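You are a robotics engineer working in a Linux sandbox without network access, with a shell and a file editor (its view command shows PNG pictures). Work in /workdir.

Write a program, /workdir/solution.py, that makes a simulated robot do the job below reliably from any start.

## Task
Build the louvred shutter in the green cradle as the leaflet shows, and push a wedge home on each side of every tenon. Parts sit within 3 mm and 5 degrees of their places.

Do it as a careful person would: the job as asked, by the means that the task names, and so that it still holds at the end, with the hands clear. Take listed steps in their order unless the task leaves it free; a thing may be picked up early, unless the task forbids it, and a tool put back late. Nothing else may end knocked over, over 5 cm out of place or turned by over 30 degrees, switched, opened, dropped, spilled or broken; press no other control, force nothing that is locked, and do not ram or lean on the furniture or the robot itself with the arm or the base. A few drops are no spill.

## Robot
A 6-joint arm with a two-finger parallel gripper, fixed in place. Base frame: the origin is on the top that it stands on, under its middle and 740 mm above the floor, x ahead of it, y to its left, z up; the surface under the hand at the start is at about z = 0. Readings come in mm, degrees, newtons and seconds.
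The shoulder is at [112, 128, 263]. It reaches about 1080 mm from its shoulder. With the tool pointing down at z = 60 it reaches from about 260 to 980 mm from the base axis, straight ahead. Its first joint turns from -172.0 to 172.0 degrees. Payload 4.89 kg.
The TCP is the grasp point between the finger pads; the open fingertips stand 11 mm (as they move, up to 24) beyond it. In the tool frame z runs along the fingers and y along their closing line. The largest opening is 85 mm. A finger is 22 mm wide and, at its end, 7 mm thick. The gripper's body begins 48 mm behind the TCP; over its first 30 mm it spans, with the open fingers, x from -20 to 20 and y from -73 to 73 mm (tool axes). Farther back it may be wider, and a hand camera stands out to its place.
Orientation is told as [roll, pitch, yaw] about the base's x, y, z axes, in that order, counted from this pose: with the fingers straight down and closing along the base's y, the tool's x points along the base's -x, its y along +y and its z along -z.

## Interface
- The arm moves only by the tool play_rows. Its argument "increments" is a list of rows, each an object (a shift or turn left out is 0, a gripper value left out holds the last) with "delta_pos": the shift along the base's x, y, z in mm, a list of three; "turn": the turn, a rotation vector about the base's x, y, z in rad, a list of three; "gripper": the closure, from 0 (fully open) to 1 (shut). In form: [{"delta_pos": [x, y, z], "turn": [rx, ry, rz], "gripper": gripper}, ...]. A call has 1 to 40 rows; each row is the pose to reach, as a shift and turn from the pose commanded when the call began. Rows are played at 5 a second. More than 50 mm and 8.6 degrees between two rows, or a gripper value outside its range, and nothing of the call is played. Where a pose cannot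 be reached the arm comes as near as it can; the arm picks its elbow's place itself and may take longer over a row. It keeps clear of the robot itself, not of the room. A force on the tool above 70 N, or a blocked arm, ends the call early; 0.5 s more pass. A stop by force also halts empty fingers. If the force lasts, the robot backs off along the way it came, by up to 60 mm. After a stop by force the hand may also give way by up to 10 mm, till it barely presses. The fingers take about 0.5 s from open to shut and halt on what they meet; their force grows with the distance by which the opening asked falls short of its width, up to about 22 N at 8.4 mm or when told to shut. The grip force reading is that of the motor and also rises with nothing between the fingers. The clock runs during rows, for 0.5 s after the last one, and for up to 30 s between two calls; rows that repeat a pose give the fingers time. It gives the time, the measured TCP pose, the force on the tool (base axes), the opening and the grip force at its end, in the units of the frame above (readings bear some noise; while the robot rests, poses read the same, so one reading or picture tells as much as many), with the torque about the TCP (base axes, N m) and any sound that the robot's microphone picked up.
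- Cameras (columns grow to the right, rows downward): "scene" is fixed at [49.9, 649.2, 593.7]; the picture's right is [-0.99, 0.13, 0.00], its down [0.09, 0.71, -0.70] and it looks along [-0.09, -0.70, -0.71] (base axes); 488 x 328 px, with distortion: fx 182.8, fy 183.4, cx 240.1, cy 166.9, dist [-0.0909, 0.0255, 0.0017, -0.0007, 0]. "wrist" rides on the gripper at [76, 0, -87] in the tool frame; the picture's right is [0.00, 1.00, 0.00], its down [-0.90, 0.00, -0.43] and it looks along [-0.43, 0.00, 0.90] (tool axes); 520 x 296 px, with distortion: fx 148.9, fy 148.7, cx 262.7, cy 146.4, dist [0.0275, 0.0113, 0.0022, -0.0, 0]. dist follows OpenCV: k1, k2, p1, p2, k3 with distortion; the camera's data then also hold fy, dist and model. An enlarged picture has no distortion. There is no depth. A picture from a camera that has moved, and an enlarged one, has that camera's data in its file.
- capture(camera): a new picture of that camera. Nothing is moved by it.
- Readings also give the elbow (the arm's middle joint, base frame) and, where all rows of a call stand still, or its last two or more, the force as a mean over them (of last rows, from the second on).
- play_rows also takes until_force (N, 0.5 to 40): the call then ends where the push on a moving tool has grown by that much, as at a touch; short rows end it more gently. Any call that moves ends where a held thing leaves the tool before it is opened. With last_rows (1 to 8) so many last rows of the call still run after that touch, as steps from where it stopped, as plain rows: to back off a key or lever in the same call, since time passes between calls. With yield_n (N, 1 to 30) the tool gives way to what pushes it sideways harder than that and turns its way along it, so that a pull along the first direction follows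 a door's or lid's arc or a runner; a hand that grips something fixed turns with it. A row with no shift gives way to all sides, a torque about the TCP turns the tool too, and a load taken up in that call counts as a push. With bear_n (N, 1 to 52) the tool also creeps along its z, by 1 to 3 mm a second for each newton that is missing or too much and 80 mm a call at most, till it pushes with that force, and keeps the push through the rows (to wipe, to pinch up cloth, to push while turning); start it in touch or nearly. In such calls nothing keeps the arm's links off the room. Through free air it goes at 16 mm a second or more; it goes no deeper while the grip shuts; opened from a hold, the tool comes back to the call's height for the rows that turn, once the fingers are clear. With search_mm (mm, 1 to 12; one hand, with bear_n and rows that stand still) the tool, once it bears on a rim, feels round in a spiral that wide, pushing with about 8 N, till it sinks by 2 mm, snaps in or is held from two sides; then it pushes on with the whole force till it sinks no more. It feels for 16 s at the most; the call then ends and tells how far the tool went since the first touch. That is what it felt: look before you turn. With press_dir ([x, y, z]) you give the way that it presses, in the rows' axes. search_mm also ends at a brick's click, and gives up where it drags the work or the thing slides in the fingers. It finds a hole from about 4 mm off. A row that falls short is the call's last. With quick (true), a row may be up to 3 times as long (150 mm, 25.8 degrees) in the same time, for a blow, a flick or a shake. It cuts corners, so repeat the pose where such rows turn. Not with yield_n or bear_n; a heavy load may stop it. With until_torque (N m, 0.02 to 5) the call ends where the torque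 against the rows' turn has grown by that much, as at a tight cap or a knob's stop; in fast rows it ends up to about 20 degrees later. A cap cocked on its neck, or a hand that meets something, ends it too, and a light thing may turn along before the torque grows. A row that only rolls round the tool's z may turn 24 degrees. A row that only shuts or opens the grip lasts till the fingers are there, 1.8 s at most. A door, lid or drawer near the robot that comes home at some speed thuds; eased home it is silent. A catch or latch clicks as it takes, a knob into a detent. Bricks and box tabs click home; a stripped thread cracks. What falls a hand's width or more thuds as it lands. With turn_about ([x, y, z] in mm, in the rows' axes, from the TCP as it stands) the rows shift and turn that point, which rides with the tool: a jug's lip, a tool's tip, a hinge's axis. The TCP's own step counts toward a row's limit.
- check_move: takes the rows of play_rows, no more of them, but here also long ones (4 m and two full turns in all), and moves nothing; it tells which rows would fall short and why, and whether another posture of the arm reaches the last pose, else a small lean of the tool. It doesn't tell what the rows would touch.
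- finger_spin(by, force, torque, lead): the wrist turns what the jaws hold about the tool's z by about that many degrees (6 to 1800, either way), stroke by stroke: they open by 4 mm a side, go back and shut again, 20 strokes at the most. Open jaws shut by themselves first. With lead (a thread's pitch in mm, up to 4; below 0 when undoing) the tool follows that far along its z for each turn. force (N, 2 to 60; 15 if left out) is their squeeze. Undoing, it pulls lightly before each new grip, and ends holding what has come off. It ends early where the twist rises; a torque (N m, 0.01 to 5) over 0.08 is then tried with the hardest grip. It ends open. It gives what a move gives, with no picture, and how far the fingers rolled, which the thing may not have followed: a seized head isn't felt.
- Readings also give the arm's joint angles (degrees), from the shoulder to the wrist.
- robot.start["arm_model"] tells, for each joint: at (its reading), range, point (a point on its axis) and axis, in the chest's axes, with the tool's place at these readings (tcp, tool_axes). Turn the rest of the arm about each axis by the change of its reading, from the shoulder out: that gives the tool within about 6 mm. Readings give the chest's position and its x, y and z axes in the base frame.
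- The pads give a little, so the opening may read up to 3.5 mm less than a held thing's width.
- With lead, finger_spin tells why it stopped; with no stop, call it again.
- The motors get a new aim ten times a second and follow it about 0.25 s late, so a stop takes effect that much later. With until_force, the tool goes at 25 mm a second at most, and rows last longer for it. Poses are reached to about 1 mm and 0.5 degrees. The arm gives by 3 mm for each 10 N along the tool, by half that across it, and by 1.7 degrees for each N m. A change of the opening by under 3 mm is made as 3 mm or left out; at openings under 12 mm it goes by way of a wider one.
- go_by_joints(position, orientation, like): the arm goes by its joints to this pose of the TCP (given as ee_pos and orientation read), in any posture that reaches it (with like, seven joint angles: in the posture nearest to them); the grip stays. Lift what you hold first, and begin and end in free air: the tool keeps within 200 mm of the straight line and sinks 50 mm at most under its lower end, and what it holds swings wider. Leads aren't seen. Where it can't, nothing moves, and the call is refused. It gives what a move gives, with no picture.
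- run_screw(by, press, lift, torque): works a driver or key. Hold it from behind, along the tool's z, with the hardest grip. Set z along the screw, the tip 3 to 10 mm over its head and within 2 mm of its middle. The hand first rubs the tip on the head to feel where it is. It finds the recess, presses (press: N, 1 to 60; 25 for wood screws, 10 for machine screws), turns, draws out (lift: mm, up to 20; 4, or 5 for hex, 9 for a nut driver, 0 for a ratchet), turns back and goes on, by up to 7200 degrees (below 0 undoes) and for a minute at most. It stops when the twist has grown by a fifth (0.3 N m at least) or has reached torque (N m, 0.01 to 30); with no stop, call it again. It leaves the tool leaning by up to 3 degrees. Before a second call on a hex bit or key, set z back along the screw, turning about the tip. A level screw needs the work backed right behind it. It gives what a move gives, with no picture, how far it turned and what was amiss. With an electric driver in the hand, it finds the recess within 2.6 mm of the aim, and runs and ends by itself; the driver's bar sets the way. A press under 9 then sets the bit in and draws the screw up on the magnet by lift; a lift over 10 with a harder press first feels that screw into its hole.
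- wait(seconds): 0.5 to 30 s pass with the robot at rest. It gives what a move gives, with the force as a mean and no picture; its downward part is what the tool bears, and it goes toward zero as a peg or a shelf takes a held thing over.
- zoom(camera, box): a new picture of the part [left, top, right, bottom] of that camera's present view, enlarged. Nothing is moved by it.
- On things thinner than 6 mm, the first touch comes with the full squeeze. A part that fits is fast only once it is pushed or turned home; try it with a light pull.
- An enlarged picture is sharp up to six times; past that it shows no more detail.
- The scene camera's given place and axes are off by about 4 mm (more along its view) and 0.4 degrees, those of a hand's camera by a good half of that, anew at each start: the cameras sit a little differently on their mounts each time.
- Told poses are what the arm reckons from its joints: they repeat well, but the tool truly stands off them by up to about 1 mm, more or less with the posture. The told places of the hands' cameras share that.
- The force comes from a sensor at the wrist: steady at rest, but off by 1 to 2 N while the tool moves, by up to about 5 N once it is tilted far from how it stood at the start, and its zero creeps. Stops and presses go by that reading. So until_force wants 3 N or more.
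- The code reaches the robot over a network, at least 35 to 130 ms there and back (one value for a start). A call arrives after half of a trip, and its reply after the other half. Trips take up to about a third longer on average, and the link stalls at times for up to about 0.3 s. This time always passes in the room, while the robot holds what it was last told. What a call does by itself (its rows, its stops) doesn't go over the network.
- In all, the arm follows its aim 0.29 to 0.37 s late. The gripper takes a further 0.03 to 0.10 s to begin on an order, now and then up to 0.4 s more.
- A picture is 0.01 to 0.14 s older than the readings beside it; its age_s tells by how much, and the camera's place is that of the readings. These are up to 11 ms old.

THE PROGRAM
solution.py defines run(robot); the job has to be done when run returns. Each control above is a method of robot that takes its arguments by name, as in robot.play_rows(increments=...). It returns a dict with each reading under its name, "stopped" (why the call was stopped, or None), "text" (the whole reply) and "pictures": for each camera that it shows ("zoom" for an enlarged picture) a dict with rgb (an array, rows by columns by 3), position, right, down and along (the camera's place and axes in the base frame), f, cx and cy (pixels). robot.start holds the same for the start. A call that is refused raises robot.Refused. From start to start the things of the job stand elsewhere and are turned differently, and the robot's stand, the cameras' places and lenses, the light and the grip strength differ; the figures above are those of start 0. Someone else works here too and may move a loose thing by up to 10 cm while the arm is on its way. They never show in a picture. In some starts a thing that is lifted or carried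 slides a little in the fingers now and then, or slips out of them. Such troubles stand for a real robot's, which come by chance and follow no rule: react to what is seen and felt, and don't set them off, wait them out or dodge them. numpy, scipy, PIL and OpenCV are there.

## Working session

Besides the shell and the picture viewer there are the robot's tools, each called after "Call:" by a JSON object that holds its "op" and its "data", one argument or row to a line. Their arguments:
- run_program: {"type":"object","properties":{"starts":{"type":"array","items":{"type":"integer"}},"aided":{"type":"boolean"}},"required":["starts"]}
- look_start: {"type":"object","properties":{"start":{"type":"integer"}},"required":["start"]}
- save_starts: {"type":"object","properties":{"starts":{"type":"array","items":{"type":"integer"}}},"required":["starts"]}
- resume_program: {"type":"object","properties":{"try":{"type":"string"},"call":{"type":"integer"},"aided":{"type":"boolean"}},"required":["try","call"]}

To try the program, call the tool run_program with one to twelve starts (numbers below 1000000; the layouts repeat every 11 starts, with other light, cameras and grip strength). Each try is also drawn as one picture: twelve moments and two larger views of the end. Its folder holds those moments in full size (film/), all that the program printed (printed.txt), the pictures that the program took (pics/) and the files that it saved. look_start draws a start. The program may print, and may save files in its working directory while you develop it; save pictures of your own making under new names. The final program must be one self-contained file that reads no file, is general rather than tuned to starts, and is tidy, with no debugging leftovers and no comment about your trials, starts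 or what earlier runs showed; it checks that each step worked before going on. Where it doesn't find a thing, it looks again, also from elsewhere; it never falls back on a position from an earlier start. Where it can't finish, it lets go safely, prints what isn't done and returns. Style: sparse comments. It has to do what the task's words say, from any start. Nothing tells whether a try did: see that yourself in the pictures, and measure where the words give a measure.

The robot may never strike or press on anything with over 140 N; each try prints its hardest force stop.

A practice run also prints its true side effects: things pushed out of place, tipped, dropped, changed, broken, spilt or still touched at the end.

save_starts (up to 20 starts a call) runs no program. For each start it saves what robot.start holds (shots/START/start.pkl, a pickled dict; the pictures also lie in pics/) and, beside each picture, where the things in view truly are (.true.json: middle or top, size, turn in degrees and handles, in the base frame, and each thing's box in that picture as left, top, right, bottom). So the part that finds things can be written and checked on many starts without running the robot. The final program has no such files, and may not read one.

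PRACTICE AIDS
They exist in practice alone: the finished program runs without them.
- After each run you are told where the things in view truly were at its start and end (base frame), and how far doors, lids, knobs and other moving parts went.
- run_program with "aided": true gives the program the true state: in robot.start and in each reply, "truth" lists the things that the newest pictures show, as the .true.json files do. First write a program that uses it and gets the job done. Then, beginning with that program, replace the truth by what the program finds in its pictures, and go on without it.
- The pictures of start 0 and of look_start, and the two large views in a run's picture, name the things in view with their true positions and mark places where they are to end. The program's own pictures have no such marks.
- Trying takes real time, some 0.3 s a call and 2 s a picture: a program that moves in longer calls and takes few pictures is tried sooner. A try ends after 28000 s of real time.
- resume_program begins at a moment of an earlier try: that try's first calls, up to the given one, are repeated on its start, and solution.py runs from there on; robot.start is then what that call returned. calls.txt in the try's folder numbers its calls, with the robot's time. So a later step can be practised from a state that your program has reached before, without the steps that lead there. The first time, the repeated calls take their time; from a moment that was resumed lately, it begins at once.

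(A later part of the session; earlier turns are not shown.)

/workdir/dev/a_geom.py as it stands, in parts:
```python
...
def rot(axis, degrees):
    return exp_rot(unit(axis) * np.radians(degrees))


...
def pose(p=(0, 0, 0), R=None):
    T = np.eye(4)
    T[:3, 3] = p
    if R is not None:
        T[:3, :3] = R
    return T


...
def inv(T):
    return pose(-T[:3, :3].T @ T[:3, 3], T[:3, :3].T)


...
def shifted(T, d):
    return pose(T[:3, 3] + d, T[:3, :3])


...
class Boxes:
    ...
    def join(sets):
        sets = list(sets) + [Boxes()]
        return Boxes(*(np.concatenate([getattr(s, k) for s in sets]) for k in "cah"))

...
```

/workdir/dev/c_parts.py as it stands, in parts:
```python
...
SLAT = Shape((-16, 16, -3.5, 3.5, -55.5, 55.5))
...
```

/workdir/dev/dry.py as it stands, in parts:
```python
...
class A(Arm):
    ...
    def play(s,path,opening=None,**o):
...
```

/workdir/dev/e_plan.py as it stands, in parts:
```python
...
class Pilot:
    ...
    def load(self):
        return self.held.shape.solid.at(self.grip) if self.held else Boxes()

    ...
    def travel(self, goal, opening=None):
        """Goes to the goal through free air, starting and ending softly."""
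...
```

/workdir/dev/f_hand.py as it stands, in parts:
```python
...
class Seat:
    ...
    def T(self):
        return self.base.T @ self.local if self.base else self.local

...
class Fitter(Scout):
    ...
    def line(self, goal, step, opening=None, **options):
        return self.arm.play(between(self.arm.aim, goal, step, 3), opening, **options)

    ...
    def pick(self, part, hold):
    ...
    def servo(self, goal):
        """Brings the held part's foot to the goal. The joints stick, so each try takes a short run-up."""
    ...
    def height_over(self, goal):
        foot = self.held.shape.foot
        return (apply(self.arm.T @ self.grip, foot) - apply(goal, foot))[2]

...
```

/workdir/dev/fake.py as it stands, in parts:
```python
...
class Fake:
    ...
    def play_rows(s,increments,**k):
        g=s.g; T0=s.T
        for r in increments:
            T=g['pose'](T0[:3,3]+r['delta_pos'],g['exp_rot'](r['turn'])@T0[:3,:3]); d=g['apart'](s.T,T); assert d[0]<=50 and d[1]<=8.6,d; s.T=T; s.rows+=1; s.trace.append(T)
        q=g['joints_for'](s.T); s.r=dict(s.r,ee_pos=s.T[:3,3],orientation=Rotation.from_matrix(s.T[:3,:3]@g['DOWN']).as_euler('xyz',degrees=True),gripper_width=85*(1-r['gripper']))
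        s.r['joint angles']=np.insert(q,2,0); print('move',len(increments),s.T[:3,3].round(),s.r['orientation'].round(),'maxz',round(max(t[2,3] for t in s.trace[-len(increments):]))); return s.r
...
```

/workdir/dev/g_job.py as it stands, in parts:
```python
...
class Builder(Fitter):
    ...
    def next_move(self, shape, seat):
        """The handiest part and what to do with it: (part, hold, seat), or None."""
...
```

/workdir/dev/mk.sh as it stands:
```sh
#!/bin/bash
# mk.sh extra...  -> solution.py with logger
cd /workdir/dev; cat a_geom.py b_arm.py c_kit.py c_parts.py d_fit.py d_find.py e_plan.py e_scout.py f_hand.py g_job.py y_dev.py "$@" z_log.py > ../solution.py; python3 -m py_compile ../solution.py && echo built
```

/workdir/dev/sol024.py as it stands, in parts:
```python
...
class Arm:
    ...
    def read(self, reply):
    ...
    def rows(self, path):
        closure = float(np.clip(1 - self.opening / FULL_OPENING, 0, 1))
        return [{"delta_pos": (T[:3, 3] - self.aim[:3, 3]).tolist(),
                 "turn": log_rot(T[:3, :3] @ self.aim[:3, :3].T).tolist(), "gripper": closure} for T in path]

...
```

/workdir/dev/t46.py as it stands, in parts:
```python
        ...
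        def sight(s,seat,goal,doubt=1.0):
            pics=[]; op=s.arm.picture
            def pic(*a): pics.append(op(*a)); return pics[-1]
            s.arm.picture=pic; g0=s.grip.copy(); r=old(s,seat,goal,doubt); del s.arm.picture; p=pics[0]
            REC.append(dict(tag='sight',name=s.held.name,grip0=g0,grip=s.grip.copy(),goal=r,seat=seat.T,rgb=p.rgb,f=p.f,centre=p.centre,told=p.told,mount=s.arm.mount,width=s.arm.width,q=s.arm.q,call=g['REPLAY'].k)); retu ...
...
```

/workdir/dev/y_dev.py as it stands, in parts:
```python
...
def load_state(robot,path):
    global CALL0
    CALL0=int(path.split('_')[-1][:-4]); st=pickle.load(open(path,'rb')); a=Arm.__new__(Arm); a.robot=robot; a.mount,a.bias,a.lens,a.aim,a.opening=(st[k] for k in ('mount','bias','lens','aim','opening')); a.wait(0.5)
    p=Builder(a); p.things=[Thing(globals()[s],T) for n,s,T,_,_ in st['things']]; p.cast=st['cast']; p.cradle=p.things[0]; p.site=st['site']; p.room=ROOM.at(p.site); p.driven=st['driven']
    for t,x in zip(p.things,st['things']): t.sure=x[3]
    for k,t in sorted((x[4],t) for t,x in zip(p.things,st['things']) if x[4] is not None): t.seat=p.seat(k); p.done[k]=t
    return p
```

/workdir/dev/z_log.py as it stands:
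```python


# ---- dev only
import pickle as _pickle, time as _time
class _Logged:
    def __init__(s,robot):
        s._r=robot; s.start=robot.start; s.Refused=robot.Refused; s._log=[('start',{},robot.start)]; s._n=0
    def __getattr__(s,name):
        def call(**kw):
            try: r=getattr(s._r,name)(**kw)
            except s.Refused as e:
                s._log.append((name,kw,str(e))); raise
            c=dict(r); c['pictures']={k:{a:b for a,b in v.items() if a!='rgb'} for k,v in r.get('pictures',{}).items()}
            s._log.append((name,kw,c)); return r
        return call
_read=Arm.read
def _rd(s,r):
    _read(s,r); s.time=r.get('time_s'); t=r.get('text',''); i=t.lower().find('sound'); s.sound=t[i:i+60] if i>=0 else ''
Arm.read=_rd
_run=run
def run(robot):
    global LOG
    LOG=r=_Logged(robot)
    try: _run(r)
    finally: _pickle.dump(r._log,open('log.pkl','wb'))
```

```bash
cd /workdir/dev; cat d_fit.py; grep -n "^def \|^class \|^[A-Z_]* =" a_geom.py; cat lg.py sm.py; cat e13.py
```

```text
# ---------------------------------------------------------------- fitting shapes to pictures


def freedom(frame, shifts, turns):
    """Twists about the frame's origin, one for each free axis, as large as they are in doubt."""
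    twists = [np.r_[s * frame[:3, k], 0, 0, 0] for k, s in enumerate(shifts) if s]
    for k, s in enumerate(turns):
        if s:
            w = np.radians(s) * frame[:3, k]
            twists.append(np.r_[cross(frame[:3, 3], w), w])
    return np.array(twists).reshape(-1, 6)


def resting(T, shift, turn, rise=0.0, tip=0.0):
    return freedom(pose(T[:3, 3]), (shift, shift, rise), (tip, tip, turn))


def twisted(T, twist):
    v, w = twist[:3], twist[3:]
    return pose(T[:3, 3] + v + cross(w, T[:3, 3]), exp_rot(w) @ T[:3, :3])


def edge_points(shape, T, picture, others):
    """Visible points along the shape's edges, with their edge's direction and number."""
    edges = shape.edges
    a, b = apply(T, edges[:, 0]), apply(T, edges[:, 1])
    sight = picture.eye - (a + b) / 2
    distance = np.linalg.norm(sight, axis=1)
    facing = np.einsum("nij,nj->ni", edges[:, 2:4] @ T[:3, :3].T, sight / distance[:, None])
    pixels = np.linalg.norm(picture.project(a)[0] - picture.project(b)[0], axis=1)
    counts = np.where((facing.max(1) > 0.04) & (pixels > 5), np.clip(pixels / 7, 1, 40), 0).astype(int)
    which = np.repeat(np.arange(len(edges)), counts)
    share = np.concatenate([(np.arange(n) + 0.8) / (n + 0.6) for n in counts])
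    points = a[which] + (b - a)[which] * share[:, None]
    seen = picture.holds(points, 4)
    seen[seen] = ~(shape.solid.grown(-0.4).at(T) + others + picture.hand.grown(1.5)).hide(picture.eye, points[seen])
    which = which[seen]
    along = (b - a)[which] / np.linalg.norm(b - a, axis=1)[which, None]
    return points[seen], along, edges[which, 4] @ T[:3, :3].T, which


class Sighting:
    """The contrast steps that a picture shows across a shape's predicted edges."""

    def __init__(self, shape, T, picture, others, twists, spread):
        points, along, dark, which = edge_points(shape, T, picture, others)
        self.count = len(points)
        if not self.count:
            return
        camera = picture.camera
        pixels, depth = picture.project(points)
        tangent = picture.project(points + 0.1 * along)[0] - pixels
        tangent /= np.maximum(np.linalg.norm(tangent, axis=1, keepdims=True), 1e-9)
        self.normal = normal = np.c_[-tangent[:, 1], tangent[:, 0]]
        local = np.c_[normal * picture.f, -((pixels - picture.centre) * normal).sum(1)] / depth[:, None]
        slope = local @ camera[:3, :3].T
        self.by_twist = np.c_[slope, np.cross(points, slope)] @ twists.T
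        self.by_mount = -np.c_[local, np.cross(apply(inv(camera), points), local)]
        self.scale = picture.f / depth
        self.weight = np.minimum(1.0, 5.0 / np.bincount(which)[which])
        self.points, self.pixels, self.which = points, pixels, which

        reach = int(np.clip(spread * np.linalg.norm(self.by_twist, axis=1).max() + 5, 6, 70))
        steps = np.arange(-reach, reach + 0.1, 0.5)
        if "smooth" not in picture.cache:
            picture.cache["smooth"] = cv2.GaussianBlur(picture.rgb.astype(np.float32), (0, 0), 0.6)
        profile = 0
        for side in (-1.5, 0, 1.5):
            at = ((pixels + side * tangent)[:, None] + normal[:, None] * steps[:, None]).astype(np.float32)
            profile = profile + cv2.remap(picture.cache["smooth"], at[..., 0], at[..., 1], cv2.INTER_CUBIC,
                                          borderMode=cv2.BORDER_REPLICATE) / 3
        change = 2 * ndimage.gaussian_filter1d(profile, 1.4, axis=1, order=1, mode="nearest")
        size = np.linalg.norm(change, axis=2)
        darker = -np.sign(change.sum(2))
        strength = size / (size + 4 + 0.04 * profile.mean(2))
        strength[darker * np.sign((slope * dark).sum(1))[:, None] < 0] = 0
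        left, middle, right = size[:, :-2], size[:, 1:-1], size[:, 2:]
        strength = np.where((middle > left) & (middle >= right), strength[:, 1:-1], 0) ** 2
        offset = steps[1:-1] + 0.25 * (left - right) / np.minimum(left - 2 * middle + right, -1e-6)
        best = np.argsort(-strength, axis=1)[:, :3 + reach // 8]
        self.offset, self.strength, self.darker = (np.take_along_axis(v, best, 1).astype(np.float32)
                                                   for v in (offset, strength, darker[:, 1:-1]))

    def match(self, predicted, width):
        miss = (self.offset - predicted[..., None].astype(np.float32)) / np.float32(width)
        return self.strength * np.exp(-0.5 * miss * miss)


class Fit:
    """A shape's pose from its edges in pictures: T, and support (the share of edges found)."""

    MOUNT_DOUBT = np.r_[2.5, 2.5, 4.0, np.radians([0.25] * 3)]

    def __init__(self, shape, T, pictures, twists, others=Boxes(), search=True, calibrate=False):
        self.T, self.support, self.count = T, 0.0, 0
        moved = np.zeros(len(twists) + 6 * calibrate)
        for stage in range(0 if search else 1, 4):
            seen = [Sighting(shape, self.T, p, others, twists, (2.5, 0.7, 0.0, 0.0)[stage]) for p in pictures]
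            self.seen = seen = [s for s in seen if s.count]
            self.count = sum(s.count for s in seen)
            if self.count < 6:
                self.support = 0.0
                return
            slopes = [np.c_[s.by_twist, s.by_mount * self.MOUNT_DOUBT] if calibrate else s.by_twist for s in seen]
            step = self.settle(seen, slopes, moved, stage) if stage else self.search(seen, slopes)
            moved = moved + step
            if calibrate:
                change = step[-6:] * self.MOUNT_DOUBT
                pictures[0].arm.mount = pictures[0].arm.mount @ pose(change[:3], exp_rot(change[3:]))
            self.T = twisted(T, moved[:len(twists)] @ twists)

    @staticmethod
    def search(seen, slopes):
        """The step within the doubt that brings most edges onto contrast."""
        random, count = np.random.default_rng(0), slopes[0].shape[1]
        doubt = max(np.sqrt((J ** 2).sum(1).mean()) for J in slopes)
        trials, size = np.vstack([np.zeros(count), 1.2 * random.normal(size=(900, count))]), 0.3
        for _ in range(7):
            width = max(1.2, 0.8 * size * doubt)
            score = sum(s.match(trials @ J.T, width).max(2) @ np.sqrt(s.weight) for s, J in zip(seen, slopes))
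            trials = trials[np.argsort(-score * (1 - 0.012 * (trials ** 2).sum(1)))[:20]]
            best = trials[0]
            trials = np.vstack([trials, np.repeat(trials, 15, 0) + size * random.normal(size=(300, count))])
            size *= 0.68
        return best

    def settle(self, seen, slopes, moved, stage):
        """Least squares on the nearest steps. Each picture may be a little bloated and shifted."""
        first = len(moved)
        known = np.r_[moved, np.zeros(3 * len(seen))]
        x = np.zeros_like(known)
        for width in ((3.0, 2.2, 1.6), (1.8, 1.3, 1.0), (1.3, 1.0, 0.9, 0.9))[stage - 1]:
            lhs, rhs, found, total = np.eye(len(x)), -known, 0.0, 0.0
            for k, (s, slope) in enumerate(zip(seen, slopes)):
                J = np.c_[slope, np.zeros((s.count, 3 * len(seen)))]
                if len(seen) > 1:
                    J[:, first + 3 * k:first + 3 * k + 2] = 0.25 * s.normal * s.scale[:, None]
                match = s.match(J @ x, width + 0.3)
                pick = np.arange(s.count), match.argmax(1)
                J[:, first + 3 * k + 2] = 0.4 * s.darker[pick]
                s.miss = s.offset[pick] - J @ x
                match = s.strength[pick] * np.exp(-0.5 * (s.miss / width) ** 2)
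                s.trust = match / (match + 0.12)
                w = s.weight * s.trust * np.sqrt(s.strength[pick]) / 0.5 ** 2
                lhs, rhs = lhs + J.T @ (J * w[:, None]), rhs + J.T @ (w * s.offset[pick])
                found, total = found + np.sqrt(s.weight) @ s.trust, total + np.sqrt(s.weight).sum()
            x = np.linalg.solve(lhs, rhs)
        self.support = found / total
        self.doubt = np.sqrt(np.diag(np.linalg.inv(lhs))[:first])
        return x[:first]


12:DOWN = np.diag([-1.0, 1.0, -1.0])
13:CORNERS = np.array(list(itertools.product((-1.0, 1.0), repeat=3)))
16:def vec(*values):
20:def norm(v):
24:def unit(v):
28:def cross(a, b):
32:def exp_rot(w):
36:def log_rot(R):
40:def rot(axis, degrees):
44:def angle(a, b):
48:def heading(v):
52:def pose(p=(0, 0, 0), R=None):
60:def level(x, y, z, yaw=0.0):
64:def inv(T):
68:def apply(T, points):
72:def shifted(T, d):
76:def turned(T, R, about):
80:def apart(A, B):
86:def between(A, B, step=45.0, turn=8.0):
93:class Boxes:
160:SHOULDER = vec(60, 0, 263)
162:JOINT_LOW = vec(-165, -90, 9, -62, 14, -172)
163:JOINT_HIGH = vec(165, 108, 161, 268, 166, 172)
164:FULL_OPENING = 85.0
165:LENS = pose((75.75, 0, -87), np.array([[0, 1, 0], [-0.90261, 0, -0.43046], [-0.43046, 0, 0.90261]]).T)
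166:STAND = Boxes.spans((-145, 145, -215, 145, 78, 102), (-125, 125, -125, 125, 0, 78))
167:TRUNK = Boxes.spans((0, 120, -60, 60, 100, 330), (-140, -90, -215, -165, 100, 1200))
169:MAST_FIRST = (5, 20, 30, 40, 55, 70, 80, 90, 100, 110, 130, 165)
170:MAST_LEAN = (-90, -26, -20, -16.5, -15, -13, -10, -7, -3, 0, 4, 8)
173:def joints_for(T):
196:def arm_frames(q):
217:def tip_reach(width):
222:def finger_boxes(width):
228:def palm_boxes(width):
234:def hand_boxes(width):
238:def self_clear(q, links, hand):
# lg.py run call [nlines]: the notes of the handling that holds that call, compactly
import sys,re
L=open(f'/workdir/runs/{sys.argv[1]}/notes.txt').read().splitlines(); c=int(sys.argv[2]); n=int(sys.argv[3]) if len(sys.argv)>3 else 30
i=max(k for k,l in enumerate(L) if l.startswith('==') and int(l.split()[-1])<=c)
out=[]
for l in L[i:]:
    if out and l.startswith('=='): break
    if re.match(r'\s+(servo|down|ease|lift)',l) and 'all' not in sys.argv: continue
    l=re.sub(r'stopped in row.*','STOP',l); l=re.sub(r' t \d+|aim-p \[0. 0. 0.\]| w [\d.]+(?= *(STOP|$))','',l) if 'shut' not in l else l
    if 'base' in l: l=re.sub(r' \[[^\[]*\]$','',l)
    out.append(re.sub(r'\s+',' ',l).replace('[ ','[').replace('-0. ','0 ').replace('0. ','0 ').strip())
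print('\n'.join(out[:n]))
# compact summary of runs' notes: one token per handling
import sys,re,glob
for pat in sys.argv[1:]:
  for d in sorted(glob.glob(f'/workdir/runs/{pat}')):
    out=[]; cur=None
    for l in open(d+'/notes.txt'):
        l=l.strip()
        if l.startswith('== grasp'):
            m=re.match(r'== grasp (\w)\w* ?\w* \[(.*?)\] (\S+) (\S+) (\S+) (\S+) .* to \[(.*?)\] call (\d+)',l)
            z=float(m[7].split()[2]); odd=float(m[3])>20
            out.append(m[1]+(f"({m[4]}{'s'+m[5] if m[5]!='0' else ''},w{m[6]},z{z:.0f}@{m[8]})" if odd else '')); 
        elif l.startswith('rim') : out[-1]+='.'
        elif l.startswith('== drag'): out.append('DRAG@'+l.split()[-1])
        elif l.startswith('!!'): out.append('<'+re.sub(r"Trouble|Lost|[()']|None|stopped in.*|the |call ",'',l[3:]).strip()+'>')
        elif l.startswith('after'):
            s=float(l.split()[-2])
            if s<.5: out[-1]+=f'a{s}'
        elif l.startswith('retouch'): out.append('R'+l.split()[1][2:])
        elif l.startswith('cradle'): out.append('cal%.2f'%float(re.search(r'\] (0\.\d+)',l)[1]))
    print(d.split('/')[-1],' '.join(out))
def run(robot):
    p=load_state(robot,'/workdir/runs/026_start22/state_685.pkl'); a=p.arm
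    for step in (18,15):
        w=p.done[step]; hold=p.holds_of(w)[0]; g=hold[2]; tool=w.T@g.pick
        p.travel(shifted(tool,-45*tool[:3,2]),hold[3]); p.line(tool,4,until_force=7); a.play([a.aim]*4,0); p.st('shut')
        for k in range(4): p.rise(1.5,1.5); p.st('pull',a.T[2,3]-tool[2,3])
        p.line(tool,2); a.play([a.aim]*3,hold[3]); p.rise(45,10)
    print(open('notes.txt').read())
```

```bash
cd /workdir/runs; ls; ls 029_start30 | head -50; grep -n "state\|!!" 029_start30/notes.txt | tail -32
```

```text
002_start1
003_start7
004_start3
009_start7
010_start7
011_start10
012_start0
012_start1
012_start10
012_start2
012_start3
012_start4
012_start5
012_start6
012_start7
012_start8
012_start9
013_start0
013_start7
014_start3
014_start7
015_start10
016_start10
017_start3
018_start10
019_start10
020_start10
021_start10
022_start10
023_start11
023_start12
023_start13
023_start14
023_start15
023_start16
023_start17
023_start18
023_start19
023_start20
023_start21
024_start23
024_start24
024_start28
024_start29
024_start30
024_start32
025_start22
025_start25
026_start21
026_start22
027_start22
028_start22
029_start23
029_start25
029_start28
029_start30
029_start32
calls.txt
film
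film.png
log.pkl
notes.txt
pics
printed.txt
solution.py
state_1003.pkl
state_1049.pkl
state_1059.pkl
state_1069.pkl
state_1078.pkl
state_1087.pkl
state_1097.pkl
state_1107.pkl
state_166.pkl
state_193.pkl
state_263.pkl
state_286.pkl
state_319.pkl
state_352.pkl
state_37.pkl
state_390.pkl
state_442.pkl
state_474.pkl
state_508.pkl
state_562.pkl
state_636.pkl
state_758.pkl
state_892.pkl
state_911.pkl
state_934.pkl
state_957.pkl
18:-- state 37 done 0
105:!! Trouble('the lower stile does not go in') call 131 None
127:-- state 166 done 1
149:-- state 193 done 2
214:-- state 263 done 3
232:-- state 286 done 4
260:-- state 319 done 5
287:-- state 352 done 6
320:-- state 390 done 7
367:-- state 442 done 8
394:-- state 474 done 9
419:-- state 508 done 10
467:-- state 562 done 11
515:-- state 636 done 12
586:!! Trouble('the upper stile does not go in') call 714 None
612:-- state 758 done 13
618:!! Lost('the wedge is not where it was seen') call 783 None
639:-- state 892 done 14
652:-- state 911 done 15
669:-- state 934 done 16
685:-- state 957 done 17
713:-- state 1003 done 18
741:-- state 1049 done 19
749:-- state 1059 done 19
757:-- state 1069 done 19
764:-- state 1078 done 19
771:-- state 1087 done 19
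779:-- state 1097 done 19
787:-- state 1107 done 19
```

```bash
cd /workdir/runs; sed -n '741,790p' 029_start30/notes.txt | cut -c1-150; tail -12 029_start30/printed.txt | cut -c1-250
```

```text
-- state 1049 done 19
    touch h=-1.2 t 1498 aim-p [0. 0. 0.] F [0.8 0.4 1.1] w 0.0 stopped in row 19: the force on the tool 
    bear h=0.4 t 1500 aim-p [-0.3  0.  -4.6] F [-0.4  0.5 10.5] w 0.0  
    bear h=0.8 t 1501 aim-p [-0.6 -0.2 -9.2] F [-1.5 -0.4 25.1] w 0.0  
    bear h=1.0 t 1503 aim-p [ -1.   -0.6 -14. ] F [-3.2 -1.  38.4] w 0.0  
    bear h=1.0 t 1504 aim-p [ -1.3  -0.8 -17.9] F [-5.2 -0.2 49.4] w 0.0  
    bear h=1.1 t 1505 aim-p [ -1.2  -0.8 -19.8] F [-4.1 -1.7 54.7] w 0.0  
    retouch h=-1.3 t 1508 aim-p [0. 0. 0.] F [ 1.2 -0.2  1.3] w 0.0 stopped in row 4: the force on the tool  
-- state 1059 done 19
    touch h=-1.7 t 1516 aim-p [0. 0. 0.] F [0.9 0.4 0.5] w 0.0 stopped in row 19: the force on the tool 
    bear h=0.4 t 1517 aim-p [-0.7 -0.8 -4.6] F [ 0.4  0.  14.4] w 0.0  
    bear h=0.8 t 1519 aim-p [-1.2 -1.2 -9.2] F [-1.1  0.9 26.8] w 0.0  
    bear h=1.3 t 1520 aim-p [ -1.9  -2.5 -13.7] F [-2.3  0.4 41.9] w 0.0  
    bear h=1.4 t 1522 aim-p [ -2.1  -2.8 -16.3] F [-2.6  0.5 47.8] w 0.0  
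    bear h=1.5 t 1522 aim-p [ -2.   -2.6 -18.2] F [-3.3  1.3 53.4] w 0.0  
    retouch h=-2.6 t 1526 aim-p [0. 0. 0.] F [1.1 0.1 0.4] w 0.0 stopped in row 5: the force on the tool  
-- state 1069 done 19
    touch h=-1.2 t 1534 aim-p [0. 0. 0.] F [1.5 0.1 0.5] w 0.0 stopped in row 18: the force on the tool 
    bear h=0.4 t 1535 aim-p [-0.3 -0.1 -4.6] F [-1.4  1.6 14.2] w 0.0  
    bear h=0.4 t 1536 aim-p [-0.7 -0.1 -9.6] F [-4.1  3.9 25.7] w 0.0  
    bear h=0.6 t 1538 aim-p [ -1.   -0.4 -14.4] F [-5.4  3.5 39.3] w 0.0  
    bear h=0.7 t 1539 aim-p [ -1.5  -0.6 -17.9] F [-8.1  3.9 50.8] w 0.0  
    retouch h=-1.3 t 1542 aim-p [0. 0. 0.] F [0.9 0.8 0.4] w 0.0 stopped in row 5: the force on the tool  
-- state 1078 done 19
    touch h=-1.2 t 1549 aim-p [0. 0. 0.] F [ 0.7 -0.1  0.8] w 0.0 stopped in row 18: the force on the tool 
    bear h=0.3 t 1551 aim-p [-0.5 -0.1 -4.7] F [-1.3 -0.1 13.6] w 0.0  
    bear h=0.5 t 1552 aim-p [-1.1  0.4 -9.5] F [-2.8 -0.2 25.1] w 0.0  
    bear h=0.9 t 1554 aim-p [ -1.7   0.2 -14.1] F [-6.2  1.9 39.1] w 0.0  
    bear h=0.9 t 1555 aim-p [ -1.9   0.1 -17.7] F [-7.1  1.5 50.1] w 0.0  
    retouch h=-1.2 t 1558 aim-p [0. 0. 0.] F [ 1.  -0.1  0.7] w 0.0 stopped in row 5: the force on the tool  
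-- state 1087 done 19
    touch h=-1.3 t 1566 aim-p [0. 0. 0.] F [1.8 0.3 0.6] w 0.0 stopped in row 18: the force on the tool 
    bear h=0.4 t 1567 aim-p [-0.2  0.  -4.6] F [ 0.6  1.  13.6] w 0.0  
    bear h=0.6 t 1568 aim-p [-1.2  0.3 -9.4] F [-0.1  0.8 23.7] w 0.0  
    bear h=1.0 t 1570 aim-p [ -2.3   1.  -14. ] F [-0.8  1.1 36.8] w 0.0  
    bear h=1.3 t 1571 aim-p [ -3.3   1.4 -18.1] F [-1.  0. 47.] w 0.0  
    bear h=1.4 t 1572 aim-p [ -3.6   1.2 -20. ] F [-1.3 -0.4 52.2] w 0.0  
    retouch h=-0.9 t 1576 aim-p [0. 0. 0.] F [ 0.4 -0.1  0.6] w 0.0 stopped in row 5: the force on the tool  
-- state 1097 done 19
    touch h=-0.6 t 1583 aim-p [0. 0. 0.] F [0.7 1.3 0.6] w 0.0 stopped in row 17: the force on the tool 
    bear h=0.5 t 1584 aim-p [-0.5  0.4 -4.5] F [ 0.6  0.8 10. ] w 0.0  
    bear h=0.8 t 1586 aim-p [-1.2  1.  -9.2] F [-0.2  0.7 23.6] w 0.0  
    bear h=0.8 t 1587 aim-p [ -2.5   1.  -14.2] F [-2.3  1.5 37.4] w 0.0  
    bear h=1.2 t 1588 aim-p [ -3.1   1.6 -18. ] F [-2.5  1.5 47.9] w 0.0  
    bear h=1.1 t 1590 aim-p [ -2.8   0.8 -20.1] F [-3.3  1.4 53.3] w 0.0  
    retouch h=-0.2 t 1593 aim-p [0. 0. 0.] F [1.3 0.9 1.1] w 0.0 stopped in row 5: the force on the tool  
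-- state 1107 done 19
The shutter is built and wedged.
```

```bash
cd /workdir/dev; python3 lg.py 029_start30 640 40; echo; python3 lg.py 029_start30 200 40
```

```text
== grasp rail [-93. 516. 67.] 0.0 0 0 34 [0 0 22.] to [408. 16. 98.] call 603
pre rail [-0.6 1. 0.1][-0.1 0.1 -0.2] 0.76 160
shut t 867 aim-p [0.5 -0.1 0 ] F [0.7 0.3 0.7] w 33.9
held [-0.2 0.9 0 ][0.1 0.1 -0.2] 0.75 67 slid [-1.1 0.8 2.2][0 -0.2 -0.1] 0.77
base [-0.6 -0.3 0 ][0 0 -0.] 0.8 138
held [-0.7 -0.1 0 ][0 -0.7 0.2] 0.71 72 slid [0.8 0.1 -2.8][0.1 0 0.1] 0.75
base [-0.3 0 0 ][0 0 -0.] 0.78 118
rim h=-1.2 F [-0.1 0.3 -0.3] STOP
held [-0.2 -0.1 0 ][0 -0.1 -0.4] 0.75 74 slid [0.1 0 -0.7][0 0 -0.3] 0.75
base [-0.5 -0.2 0 ][0 0 -0.] 0.78 118
rim h=-6.3 aim-p [0.8 -0.5 0.3] F [-0.2 -0.6 -0.5]
in h=0.5 aim-p [0.8 -0.4 -0.2] F [0.9 0 -0.7]
bear h=0.2 aim-p [0 -0.1 -4.3] F [-1.9 -2.1 10.9]
bear h=0.5 aim-p [-0.1 0.1 -6. ] F [-2. -2.6 16.8]
after [0 0.1 0 ][0.1 -0.1 0.1] 0.76 164
-- state 636 done 12
inspect upper stile 0.52 ['0.84+0.52', '0.84+0.52'] [30.1 479. 23. ][0 0 -134.5] tilt 0.0

== grasp slat [570 11. 64.] 18.0 12 0 32 [0 -7. 43.] to [253. 172. 86.] call 194
pre slat [-1.5 0.5 0.1][-0.1 -0.1 0 ] 0.82 144
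shut t 296 aim-p [-0.2 0 0 ] F [-0.1 -0.9 0.4] w 32.0
held [-0.7 0.9 0 ][-0.2 -0.3 0.1] 0.8 178 slid [-1.2 0.7 1. ][0 -0.5 0.2] 0.79
base [-0.3 0.1 0 ][0 0 0.1] 0.78 59
held [0 0 -0.][0 0.1 0 ] 0.8 146 slid [-0.4 0.1 0.7][-0.1 0 -0.1] 0.8
base [-0.2 0.2 0 ][0 0 0.] 0.73 156
rim h=-1.2 F [-0.3 -1.6 0.9] STOP
held [-0.1 0 0 ][0 0.2 0 ] 0.81 146 slid [-0.3 0.1 0.4][0 0.1 -0.1] 0.8
base [-0.3 0 0 ][0 0 -0.] 0.74 156
rim h=-0.6 F [-0.4 -1.2 0.2] STOP
held [0 0 0.][0 0 -0.1] 0.81 148 slid [-0.2 0.1 0.5][0 -0.1 -0.1] 0.81
base [-0.2 0.2 0 ][0 0 -0.] 0.74 153
rim h=0.1 F [-0.4 -0.6 0.8] STOP
held [0 0 0.][0 0 0.] 0.81 146 slid [-0.3 0 0.5][0 -0.1 0 ] 0.81
base [-0.3 0 0 ][0 0 -0.] 0.74 156
rim h=-0.9 F [-0.4 0.6 1. ] STOP
held [0 0 0.][0 0 -0.] 0.81 148 slid [-0.3 0.1 0.5][0 -0.1 -0.1] 0.81
base [-0.4 0 0 ][0 0 -0.] 0.74 153
rim h=0.1 F [1. -0.4 1.2] STOP
held [0 0 0.][0 0 -0.] 0.82 148 slid [-0.3 0.1 0.5][-0.1 -0.1 -0.1] 0.82
base [-0.2 0.1 0 ][0 0 -0.] 0.74 155
rim h=-0.6 F [0.3 -0.4 0.6] STOP
held [0 0 0.][0 0.1 0.1] 0.82 146 slid [-0.3 0 0.6][-0.1 0 0 ] 0.81
base [0 0.1 0 ][0 0 -0.] 0.75 155
rim h=0.1 F [-0.4 -1.1 1.1] STOP
held [0 0 0.][0 0 -0.] 0.8 143 slid [-0.2 0.1 0.4][0 -0.1 -0.1] 0.81
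base [-0.1 0.1 0 ][0 0 -0.1] 0.74 164
rim h=-6.1 aim-p [-0.1 0.2 0.1] F [0.3 -0.8 0.3]
in h=0.7 aim-p [-0.2 0 -0.6] F [0.3 -0.2 0.5]
bear h=0.3 aim-p [-0.4 -0.2 -2.8] F [-1.2 -0.4 6.7]
bear h=0.4 aim-p [-0.7 -0.5 -4.7] F [-2.9 -0.8 13.8]
after [-0.3 -0.3 0 ][-0.9 -0.1 -0.1] 0.81 135
-- state 263 done 3
```

```bash
cd /workdir/dev; grep -ln "search_mm\|bear_n" *.py *.old; grep -n "search_mm\|bear_n" e*.py *.old | cut -c1-220 | head; cd ../runs; grep -l "search_mm" */calls.txt */solution.py; python3 ../dev/sm.py '029*'
```

```text
029_start23 cal0.79 l. s. s.......... <slat does not go in 164>. s..... s. s.. s.. s.... s. s. r.. r. r(-102,w34,z18@464) r(-38,w34,z98@483). u. w(38s0.0,w8.6,z170@569).......... <wedge does not go in 652>.......... w(-38s0.0,w8.6,z170@746). w. w. w. w. DRAG@858 w(-20s0.0,w34,z3@872) w(-38s0.0,w11.6,z170@893). R-1.1 R-1.2 R-1.1 R-0.9 R-1.1 R-1.1
029_start25 cal0.78 l. s. s.. s. s.. s. s. s. s. r.. r. r(90s0.0,w20,z17@347) r(-35s0.0,w20,z98@366). u. <wedge is not where it was seen 453> <wedge is not where it was seen 473> w. w. w. w. w. w. R-1.6 R-1.7 R-1.0 R-1.2 R-0.9 R-0.9
029_start28 cal0.77 l. s. s. s.......... <slat does not go in 189>. s.. s. s. s.. s. s. r.. r.... r.. u. w. w.. w. w. w. <no wedge can be reached 641> <no wedge can be reached 641> <no wedge can be reached 641> <no wedge can be reached 641> <no wedge can be reached 641> <no wedge can be reached 641> <no wedge can be reached 641>
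029_start30 cal0.80 l.......... <lower stile does not go in 131> l. s.. s........ s. s.. s.. s.... s...... s.. r. r...... r(-90,w36,z17@563) r(-38,w36,z66@582) r.. u.......... <upper stile does not go in 714> u. <wedge is not where it was seen 783> w. w. w. w. w(72s0.0,w11.6,z3@958) w(45s0.0,w11.6,z170@979). w(0s0.0,w34,z3@1004) w(-38s0.0,w11.6,z170@1025). R-1.3 R-2.6 R-1.3 R-1.2 R-0.9 R-0.2
029_start32 cal0.75 l.......... <lower stile does not go in 132> l.......... <lower stile does not go in 218> l. s.. s.......... <slat does not go in 358>.. s. s.. s. s. s. s. s... r........ r. r. u. w. w. w. w. w. w(-110s0.0,w11.6,z3@858) w(-38s0.0,w11.6,z170@879). R-0.5 R-0.4 R-0.6 R-0.5 R-0.4 R-0.6
```

View /workdir/runs/029_start23/film.png

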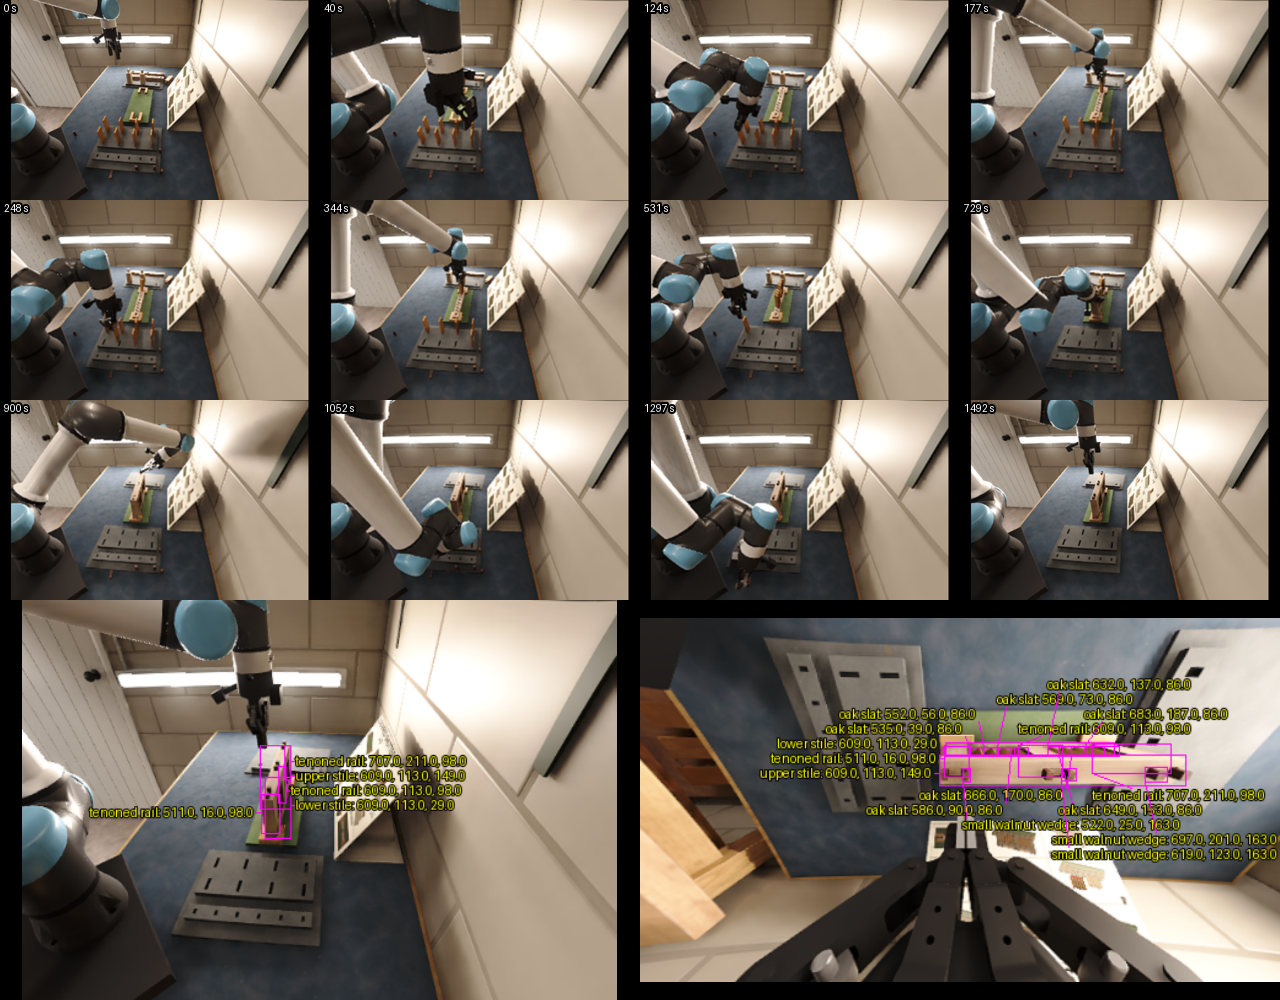

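```bash
cd /workdir/dev; cat > e15.py <<'EOF'
def run(robot):
    p=load_state(robot,'/workdir/runs/029_start30/state_193.pkl'); a=p.arm
    seat=p.seat(2); part,hold,seat=p.next_move(SLAT,seat); p.pick(part,hold)
    hover=shifted(seat.T,(seat.depth+30)*Z+seat.hover); p.travel(hover@inv(p.grip)); goal=p.sight(seat,seat.T)
    p.line(shifted(goal,(seat.depth+6)*Z)@inv(p.grip),5,until_force=4)
    for mode in ('search','wiggle'):
      for nudge in [(0,0),(0,0.8),(0,-0.8),(1,0),(-1.5,1.5),(1.5,-1.5)]:
        goal=p.sight(seat,goal,0.4)
        p.servo(shifted(goal@pose((*nudge,0)),(seat.depth+3)*Z)); p.line(shifted(a.aim,-9*Z),1.2,until_force=4)
        h=p.height_over(goal)-seat.depth; t=a.time
        if h>-4:
            if mode=='search':
                r=robot.play_rows(increments=a.rows([a.aim]*2),bear_n=10,search_mm=3,press_dir=[0,0,-1]); a.read(r); a.aim=a.T.copy()
                print('   ',r['text'][:260].replace('\n',' '))
            else:
                c=shifted(a.T,-3.5*Z)
                for rad in (1.2,2.4):
                    a.play([c]+[shifted(c,rad*(rot(Z,k*60)@X)) for k in range(7)]+[c])
                    print('    wig',rad,round(p.height_over(goal)-seat.depth,1),a.force)
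                    if p.height_over(goal)-seat.depth<-2.5: break
        print(mode,nudge,'h',round(h,1),'->',round(p.height_over(goal)-seat.depth,1),'dt',round(a.time-t,1),'F',a.force,'xy',(inv(goal)@a.T@p.grip)[:2,3])
        p.line(shifted(a.T,max(4,seat.depth+5-p.height_over(goal))*Z),3)
EOF
./mk.sh e15.py
```

```text
built
```

Call:
{"op": "resume_program", "data": {
  "try": "029_start30",
  "call": 193
}}

```text
start 30: the program ran to its end; ended at 498 s after 98 calls; force stops 0; side effects: lv slat6 is still touched; picture: runs/030_start30/film.png
truly, at the start (base frame, mm): lower stile middle [39.0, 346.0, 23.0], turned 44.0 degrees; upper stile middle [31.0, 480.0, 23.0], turned 46.0 degrees; tenoned rail middle [24.0, 203.0, 76.0], turned -46.0 degrees; tenoned rail middle [103.0, 279.0, 76.0], turned -46.0 degrees; tenoned rail middle [253.0, 462.0, 17.0], turned 95.0 degrees; oak slat middle [400.0, -159.0, 64.0], turned -45.0 degrees; oak slat middle [448.0, -207.0, 64.0], turned -45.0 degrees; oak slat middle [456.0, -103.0, 64.0], turned -45.0 degrees; oak slat middle [504.0, -151.0, 64.0], turned -45.0 degrees; oak slat middle [513.0, -46.0, 64.0], turned -45.0 degrees; oak slat middle [561.0, -94.0, 64.0], turned -45.0 degrees; oak slat middle [569.0, 11.0, 64.0], turned -45.0 degrees; oak slat middle [617.0, -37.0, 64.0], turned -45.0 degrees; small walnut wedge middle [455.0, -291.0, 17.0], turned 23.0 degrees; small walnut wedge middle [669.0, -130.0, 25.0], turned 149.0 degrees; small walnut wedge middle [654.0, -173.0, 25.0], turned 46.0 degrees
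truly, at the end (base frame, mm): lower stile middle [312.0, 113.0, 29.0], turned -45.0 degrees; upper stile middle [31.0, 480.0, 23.0], turned 46.0 degrees; tenoned rail middle [24.0, 203.0, 76.0], turned -46.0 degrees; tenoned rail middle [103.0, 279.0, 76.0], turned -46.0 degrees; tenoned rail middle [253.0, 462.0, 17.0], turned 95.0 degrees; oak slat middle [399.0, -159.0, 64.0], turned -45.0 degrees; oak slat middle [448.0, -207.0, 64.0], turned -45.0 degrees; oak slat middle [504.0, -151.0, 64.0], turned -45.0 degrees; oak slat middle [513.0, -46.0, 64.0], turned -45.0 degrees; oak slat middle [257.0, 170.0, 105.0], turned 0.0 degrees; oak slat middle [238.0, 188.0, 86.0], turned 0.0 degrees; small walnut wedge middle [567.0, 93.0, 3.0], turned 156.0 degrees; shutter cradle middle [311.0, 113.0, 16.0], turned -45.0 degrees; louvred shutter leaflet middle [501.0, 319.0, 133.0], turned -45.0 degrees; stile parts board middle [47.0, 337.0, 11.0], turned -46.0 degrees; slat parts board middle [534.0, -124.0, 11.0], turned -45.0 degrees
0.6  6.4] xy [ 0.96 -1.81]
    time_s: 343.4 ee_pos: [254.9, 167.9, 142.2] orientation: [0.1, 13.3, 89.6] contact_force: [-1.2, -0.5, 1.5] mean force: [-1.22, -0.63, 6.88] ft_torque: [0.08, -0.11, 0.05] gripper_width: 32.0 grip_force: 27.6 joint angles: [22.0, -13.4, 0.0, 151.0, 132.3, 102.
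search (0, 0.8) h 0.7 -> -13.5 dt 5.8 F [-1.2 -0.5  1.5] xy [ 0.48 -1.37]
    time_s: 370.9 ee_pos: [252.5, 168.6, 140.6] orientation: [-0.7, 14.0, 89.0] contact_force: [1.7, -1.1, 8.5] mean force: [-1.24, -0.33, 7.67] ft_torque: [-0.09, -0.12, 0.08] gripper_width: 32.0 grip_force: 27.6 joint angles: [23.2, -13.1, 0.0, 151.3, 133.1, 103
search (0, -0.8) h -0.4 -> -15.1 dt 18.5 F [ 1.7 -1.1  8.5] xy [-1.29 -0.89]
    time_s: 387.2 ee_pos: [254.4, 167.2, 140.1] orientation: [0.3, 13.3, 89.8] contact_force: [-0.6, -0.7, 0.2] mean force: [-0.71, -0.39, 6.77] ft_torque: [0.08, -0.09, 0.02] gripper_width: 32.0 grip_force: 27.7 joint angles: [21.9, -13.1, 0.0, 151.2, 132.8, 102.
search (1, 0) h 1.0 -> -13.6 dt 6.3 F [-0.6 -0.7  0.2] xy [ 1.   -1.73]
    time_s: 411.9 ee_pos: [254.7, 172.5, 152.9] orientation: [0.2, 13.5, 88.3] contact_force: [-2.4, -0.4, 7.1] mean force: [-0.34, -0.6, 8.13] ft_torque: [0.27, 0.15, 0.01] gripper_width: 32.0 grip_force: 27.6 joint angles: [22.9, -14.6, 0.0, 149.3, 128.8, 102.2,
search (-1.5, 1.5) h 0.5 -> -0.8 dt 17.2 F [-2.4 -0.4  7.1] xy [0.54 3.74]
    time_s: 434.3 ee_pos: [253.8, 167.6, 137.5] orientation: [-0.1, 13.0, 89.5] contact_force: [0.0, -0.6, 1.6] mean force: [-0.89, -0.41, 7.79] ft_torque: [0.12, 0.03, 0.0] gripper_width: 32.0 grip_force: 28.1 joint angles: [21.9, -12.9, 0.0, 151.8, 133.9, 102.0,
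search (1.5, -1.5) h -1.0 -> -16.3 dt 15.6 F [ 0.  -0.6  1.6] xy [-0.03 -0.4 ]
    wig 1.2 -0.2 [-3.6 -1.1 10.6]
    wig 2.4 -3.5 [ 0.1 -0.5  0.3]
wiggle (0, 0) h 0.1 -> -3.5 dt 4.9 F [ 0.1 -0.5  0.3] xy [ 0.02 -0.72]
    wig 1.2 0.5 [-3.1 -0.9  9.7]
    wig 2.4 0.4 [-1.2 -1.8 10. ]
wiggle (0, 0.8) h 0.5 -> 0.4 dt 4.9 F [-1.2 -1.8 10. ] xy [0.47 0.63]
wiggle (0, -0.8) h -6.3 -> -6.3 dt 0.0 F [ 0.5 -0.9  1.1] xy [-0.08 -0.8 ]
    wig 1.2 -0.1 [-3.7 -1.3 10.3]
    wig 2.4 -3.8 [-1.6 -2.  -0.1]
wiggle (1, 0) h 0.2 -> -3.8 dt 5.0 F [-1.6 -2.  -0.1] xy [ 0.54 -0.16]
    wig 1.2 0.3 [-2.8 -0.5 10. ]
    wig 2.4 0.1 [-2.4 -2.7 10.1]
wiggle (-1.5, 1.5) h 0.4 -> 0.1 dt 4.9 F [-2.4 -2.7 10.1] xy [-0.88  1.65]
    wig 1.2 0.1 [-3.7 -0.1 10.6]
    wig 2.4 0.0 [-1.4 -1.6 10.1]
wiggle (1.5, -1.5) h 0.1 -> 0.0 dt 4.9 F [-1.4 -1.6 10.1] xy [ 2.61 -1.32]
```

```bash
cd /workdir/dev; python3 lg.py 029_start30 660 22; echo ...; python3 lg.py 029_start30 735 22; echo; python3 lg.py 029_start32 140 14
```

```text
== grasp upper stile [30 479. 23.] 0.0 0 0 34 [0 0 0.] to [310 114. 149.] call 641
pre upper stile [-0.7 -0.1 0 ][0 0.3 0 ] 0.87 57
shut t 926 aim-p [0.8 -0.7 0.1] F [0.6 -0.3 -0.1] w 33.9
held [0.8 0.8 0 ][0 -0.1 -0.2] 0.76 34 slid [5.2 0.7 2.4][-0.1 -1.5 -0.3] 0.79
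base [0 0.2 0 ][0 0 -0.] 0.86 49
held [0.1 0 0 ][0 -0.1 0.2] 0.8 32 slid [0.1 0 0 ][0 0 0.2] 0.8
base [-0.2 0.3 0 ][0 0 -0.1] 0.86 49
rim h=2.1 F [0.5 0.6 -0.7] STOP
held [1.1 0 0 ][0 -1.3 0 ] 0.82 32 slid [1.1 0 0.2][0 -1.6 0 ] 0.82
base [-0.4 0.2 0 ][0 0 -0.1] 0.86 49
rim h=2.0 F [0.2 -0.2 0.1] STOP
held [0.7 -0.1 0 ][0 -0.9 -0.1] 0.81 34 slid [0.8 -0.1 -0.2][0 -0.8 -0.1] 0.81
base [-0.2 0.1 0 ][0 0 -0.1] 0.86 47
rim h=2.1 F [1.4 0.7 0.2] STOP
held [0.6 0 0 ][0 -1.3 0 ] 0.81 34 slid [0.6 0 0.1][0 -1.5 0 ] 0.81
base [-0.2 0 0 ][0 0 -0.1] 0.86 45
rim h=2.0 F [1.4 -0.5 0.3] STOP
held [0.7 0 0 ][0 -0.9 0 ] 0.81 34 slid [1. 0 -0.8][0 -0.5 0 ] 0.81
base [-0.1 0.1 0 ][0 0 -0.1] 0.86 45
rim h=1.8 F [1.2 0.6 0.7] STOP
held [0.8 0 0 ][0 -1.3 0 ] 0.81 33 slid [1.2 0 -1.1][0 -0.8 0 ] 0.82
base [-0.2 0.1 0 ][0 0 -0.1] 0.86 43
...
== grasp upper stile [-8. 543. 15.] 0.0 0 0 34 [0 0 0.] to [310 114. 149.] call 726
pre upper stile [0.5 0 0 ][0 -0.5 -0.1] 0.87 57
shut t 1037 aim-p [0 0 0.] F [1.1 0.2 0.4] w 33.9 STOP
held [-0.2 0.9 0 ][0 0.3 -0.2] 0.82 34 slid [6.2 0.9 -0.1][-0.1 0.3 -0.2] 0.85
base [0 -0.1 0 ][0 0 -0.] 0.86 46
held [0.6 0 0 ][0 -0.1 0 ] 0.84 34 slid [0.7 0 -0.3][0 0.1 0 ] 0.84
base [0 -0.1 0 ][0 0 -0.] 0.86 47
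rim h=-6.0 aim-p [0.4 0.1 0 ] F [0.7 0.3 -0.7]
in h=0.6 aim-p [0.4 0.1 -0.7] F [0.9 0.1 0.1]
bear h=0.5 aim-p [0.1 0 -5.2] F [-3.5 0.7 15.6]
bear h=1.3 aim-p [-0.2 0.1 -7.5] F [-2.4 -0.5 21.2]
bear h=1.5 aim-p [-0.2 0 -9.3] F [-3.7 0 26.9]
after [0.2 0.1 0 ][0 0 -0.1] 0.85 62
stile [-0.7 0.9 149. ][0 0 -0.1] 0.82
touch h=-1.4 F [0.8 0.2 0.7] STOP
touch h=-1.3 F [1. 0.4 1.1] STOP
-- state 758 done 13
inspect wedge 0.97 ['0.73+0.97', '0.73+0.97', '0.35+0.62', '0.42+0.59'] [654.9 -172.5 25.5][0 0 45.5] tilt 0.0
inspect wedge 0.98 ['0.78+0.98', '0.79+0.98', '0.32+0.38', '0.47+0.56'] [669.3 -130.2 24.6][0 0 147.9] tilt 0.0
inspect wedge 0.97 ['0.73+0.94', '0.67+0.90', '0.31+0.59', '0.39+0.71'] [455.6 -291.9 16.2][0 0 21.4] tilt 0.0
inspect wedge 0.96 ['0.73+0.93', '0.63+0.92', '0.31+0.65', '0.39+0.63'] [225.8 -275. 16.6][0 0 173.4] tilt 0.0
inspect wedge 0.97 ['0.77+0.93', '0.77+0.94', '0.54+0.81', '0.55+0.76', '0.51+0.85', '0.66+0.82', '0.46+0.72', '0.46+0.49'] [738.5 -125.5 3.8][79.5 -56.7 85.4] tilt 85.9

== grasp lower stile [823. 378. 23.] 0.0 0 0 34 [0 0 0.] to [609. 115. 29.] call 44
pre lower stile [0.5 0.7 -0.1][0.1 0.2 0 ] 0.87 123
shut t 98 aim-p [0.4 0 0.3] F [-0.1 0 -0.1] w 34.0
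held [0.4 0.3 0 ][0.1 0.2 0 ] 0.85 109 slid [0.4 0.3 0 ][0.1 0.2 0 ] 0.85
base [1.9 -0.1 0 ][0 0 -0.1] 0.78 68
held [-0.1 0 0 ][0.1 -0.1 -0.1] 0.86 109 slid [0 0 0.][0.1 -0.1 -0.1] 0.86
base [2.8 -0.1 0 ][0 0 -0.] 0.74 63
rim h=-5.2 aim-p [0.3 0.6 -0.8] F [-1.4 0.1 0.9]
in h=8.2 F [-0.7 -0.8 2.3] STOP
bear h=0.1 aim-p [-0.1 0 -3.1] F [-4. -4.1 6.6]
bear h=0.1 aim-p [-0.2 0 -5.1] F [-8.3 -1.6 14.3]
held [-0.1 0.1 0 ][0 -2.8 0 ] 0.86 110 slid [-0.1 0.1 0.2][0 -2.9 0 ] 0.86
base [2.7 -0.2 0 ][0 0 -0.] 0.76 63
rim h=-5.1 aim-p [0.5 0.2 -0.9] F [-0.7 -0.8 1.1]
```

```bash
cd /workdir/dev; cat > t48.py <<'EOF'
import pickle,sys,numpy as np
np.set_printoptions(precision=1,suppress=True,linewidth=200)
L=pickle.load(open(f'/workdir/runs/{sys.argv[1]}/log.pkl','rb'))
for i in range(int(sys.argv[2]),int(sys.argv[3])):
    n,kw,r=L[i]
    if n=='zoom' and 'truth' in r:
        out=[]
        for t in r['truth']:
            if any(k in t['name'] for k in sys.argv[4:]): out.append(f"{t['name'][:5]} {np.array(t.get('middle',t.get('top')))} {t.get('turn_deg',t.get('turn'))}")
        print(i,np.array(r['ee_pos']),np.array(r['orientation']),' | '.join(out))
EOF
python3 t48.py 029_start30 640 680 upper rail; python3 t48.py 029_start30 724 756 upper rail; python3 - <<'EOF'
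import pickle
L=pickle.load(open('/workdir/runs/029_start30/log.pkl','rb'))
print(L[642][2].get('truth',[None])[0], L[731][2]['text'][:600])
EOF
```

```text
{'name': 'lower stile', 'centre': [311.0, 114.0, 29.0], 'size': [320.0, 34.0, 30.0], 'yaw': -45.0, 'tilt': 0, 'foot_top_z': [14.0, 44.0]} time_s: 1036.7
ee_pos: [-7.7, 542.5, 30.5]
orientation: [-0.2, -0.6, -150.1]
contact_force: [1.1, 0.2, 0.4]
mean force: [0.87, -0.14, 3.26]
ft_torque: [-0.11, 0.25, 0.03]
gripper_width: 33.9
grip_force: 28.2
joint angles: [82.7, 34.1, 0.0, 116.6, 150.5, 89.4, -127.2]
elbow: [83.8, 237.9, 614.9]
joints allow a turn about the tool's z of: [300.0, -40.0]
chest position: [0.2, 0.0, 263.0]
chest axes: [[1.0, 0.0, 0.0], [0.0, 1.0, 0.0], [0.0, 0.0, 1.0]]
stops so far: 1, the hardest at 70 N
stopped in row 1: the force on the tool passed its limit at 70 N (the readings are from after the stop); the coTraceback (most recent call last):
  File "/workdir/dev/t48.py", line 10, in <module>
    print(i,np.array(r['ee_pos']),np.array(r['orientation']),' | '.join(out))
                     ~^^^^^^^^^^
KeyError: 'ee_pos'
Traceback (most recent call last):
  File "/workdir/dev/t48.py", line 10, in <module>
    print(i,np.array(r['ee_pos']),np.array(r['orientation']),' | '.join(out))
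                     ~^^^^^^^^^^
KeyError: 'ee_pos'
```

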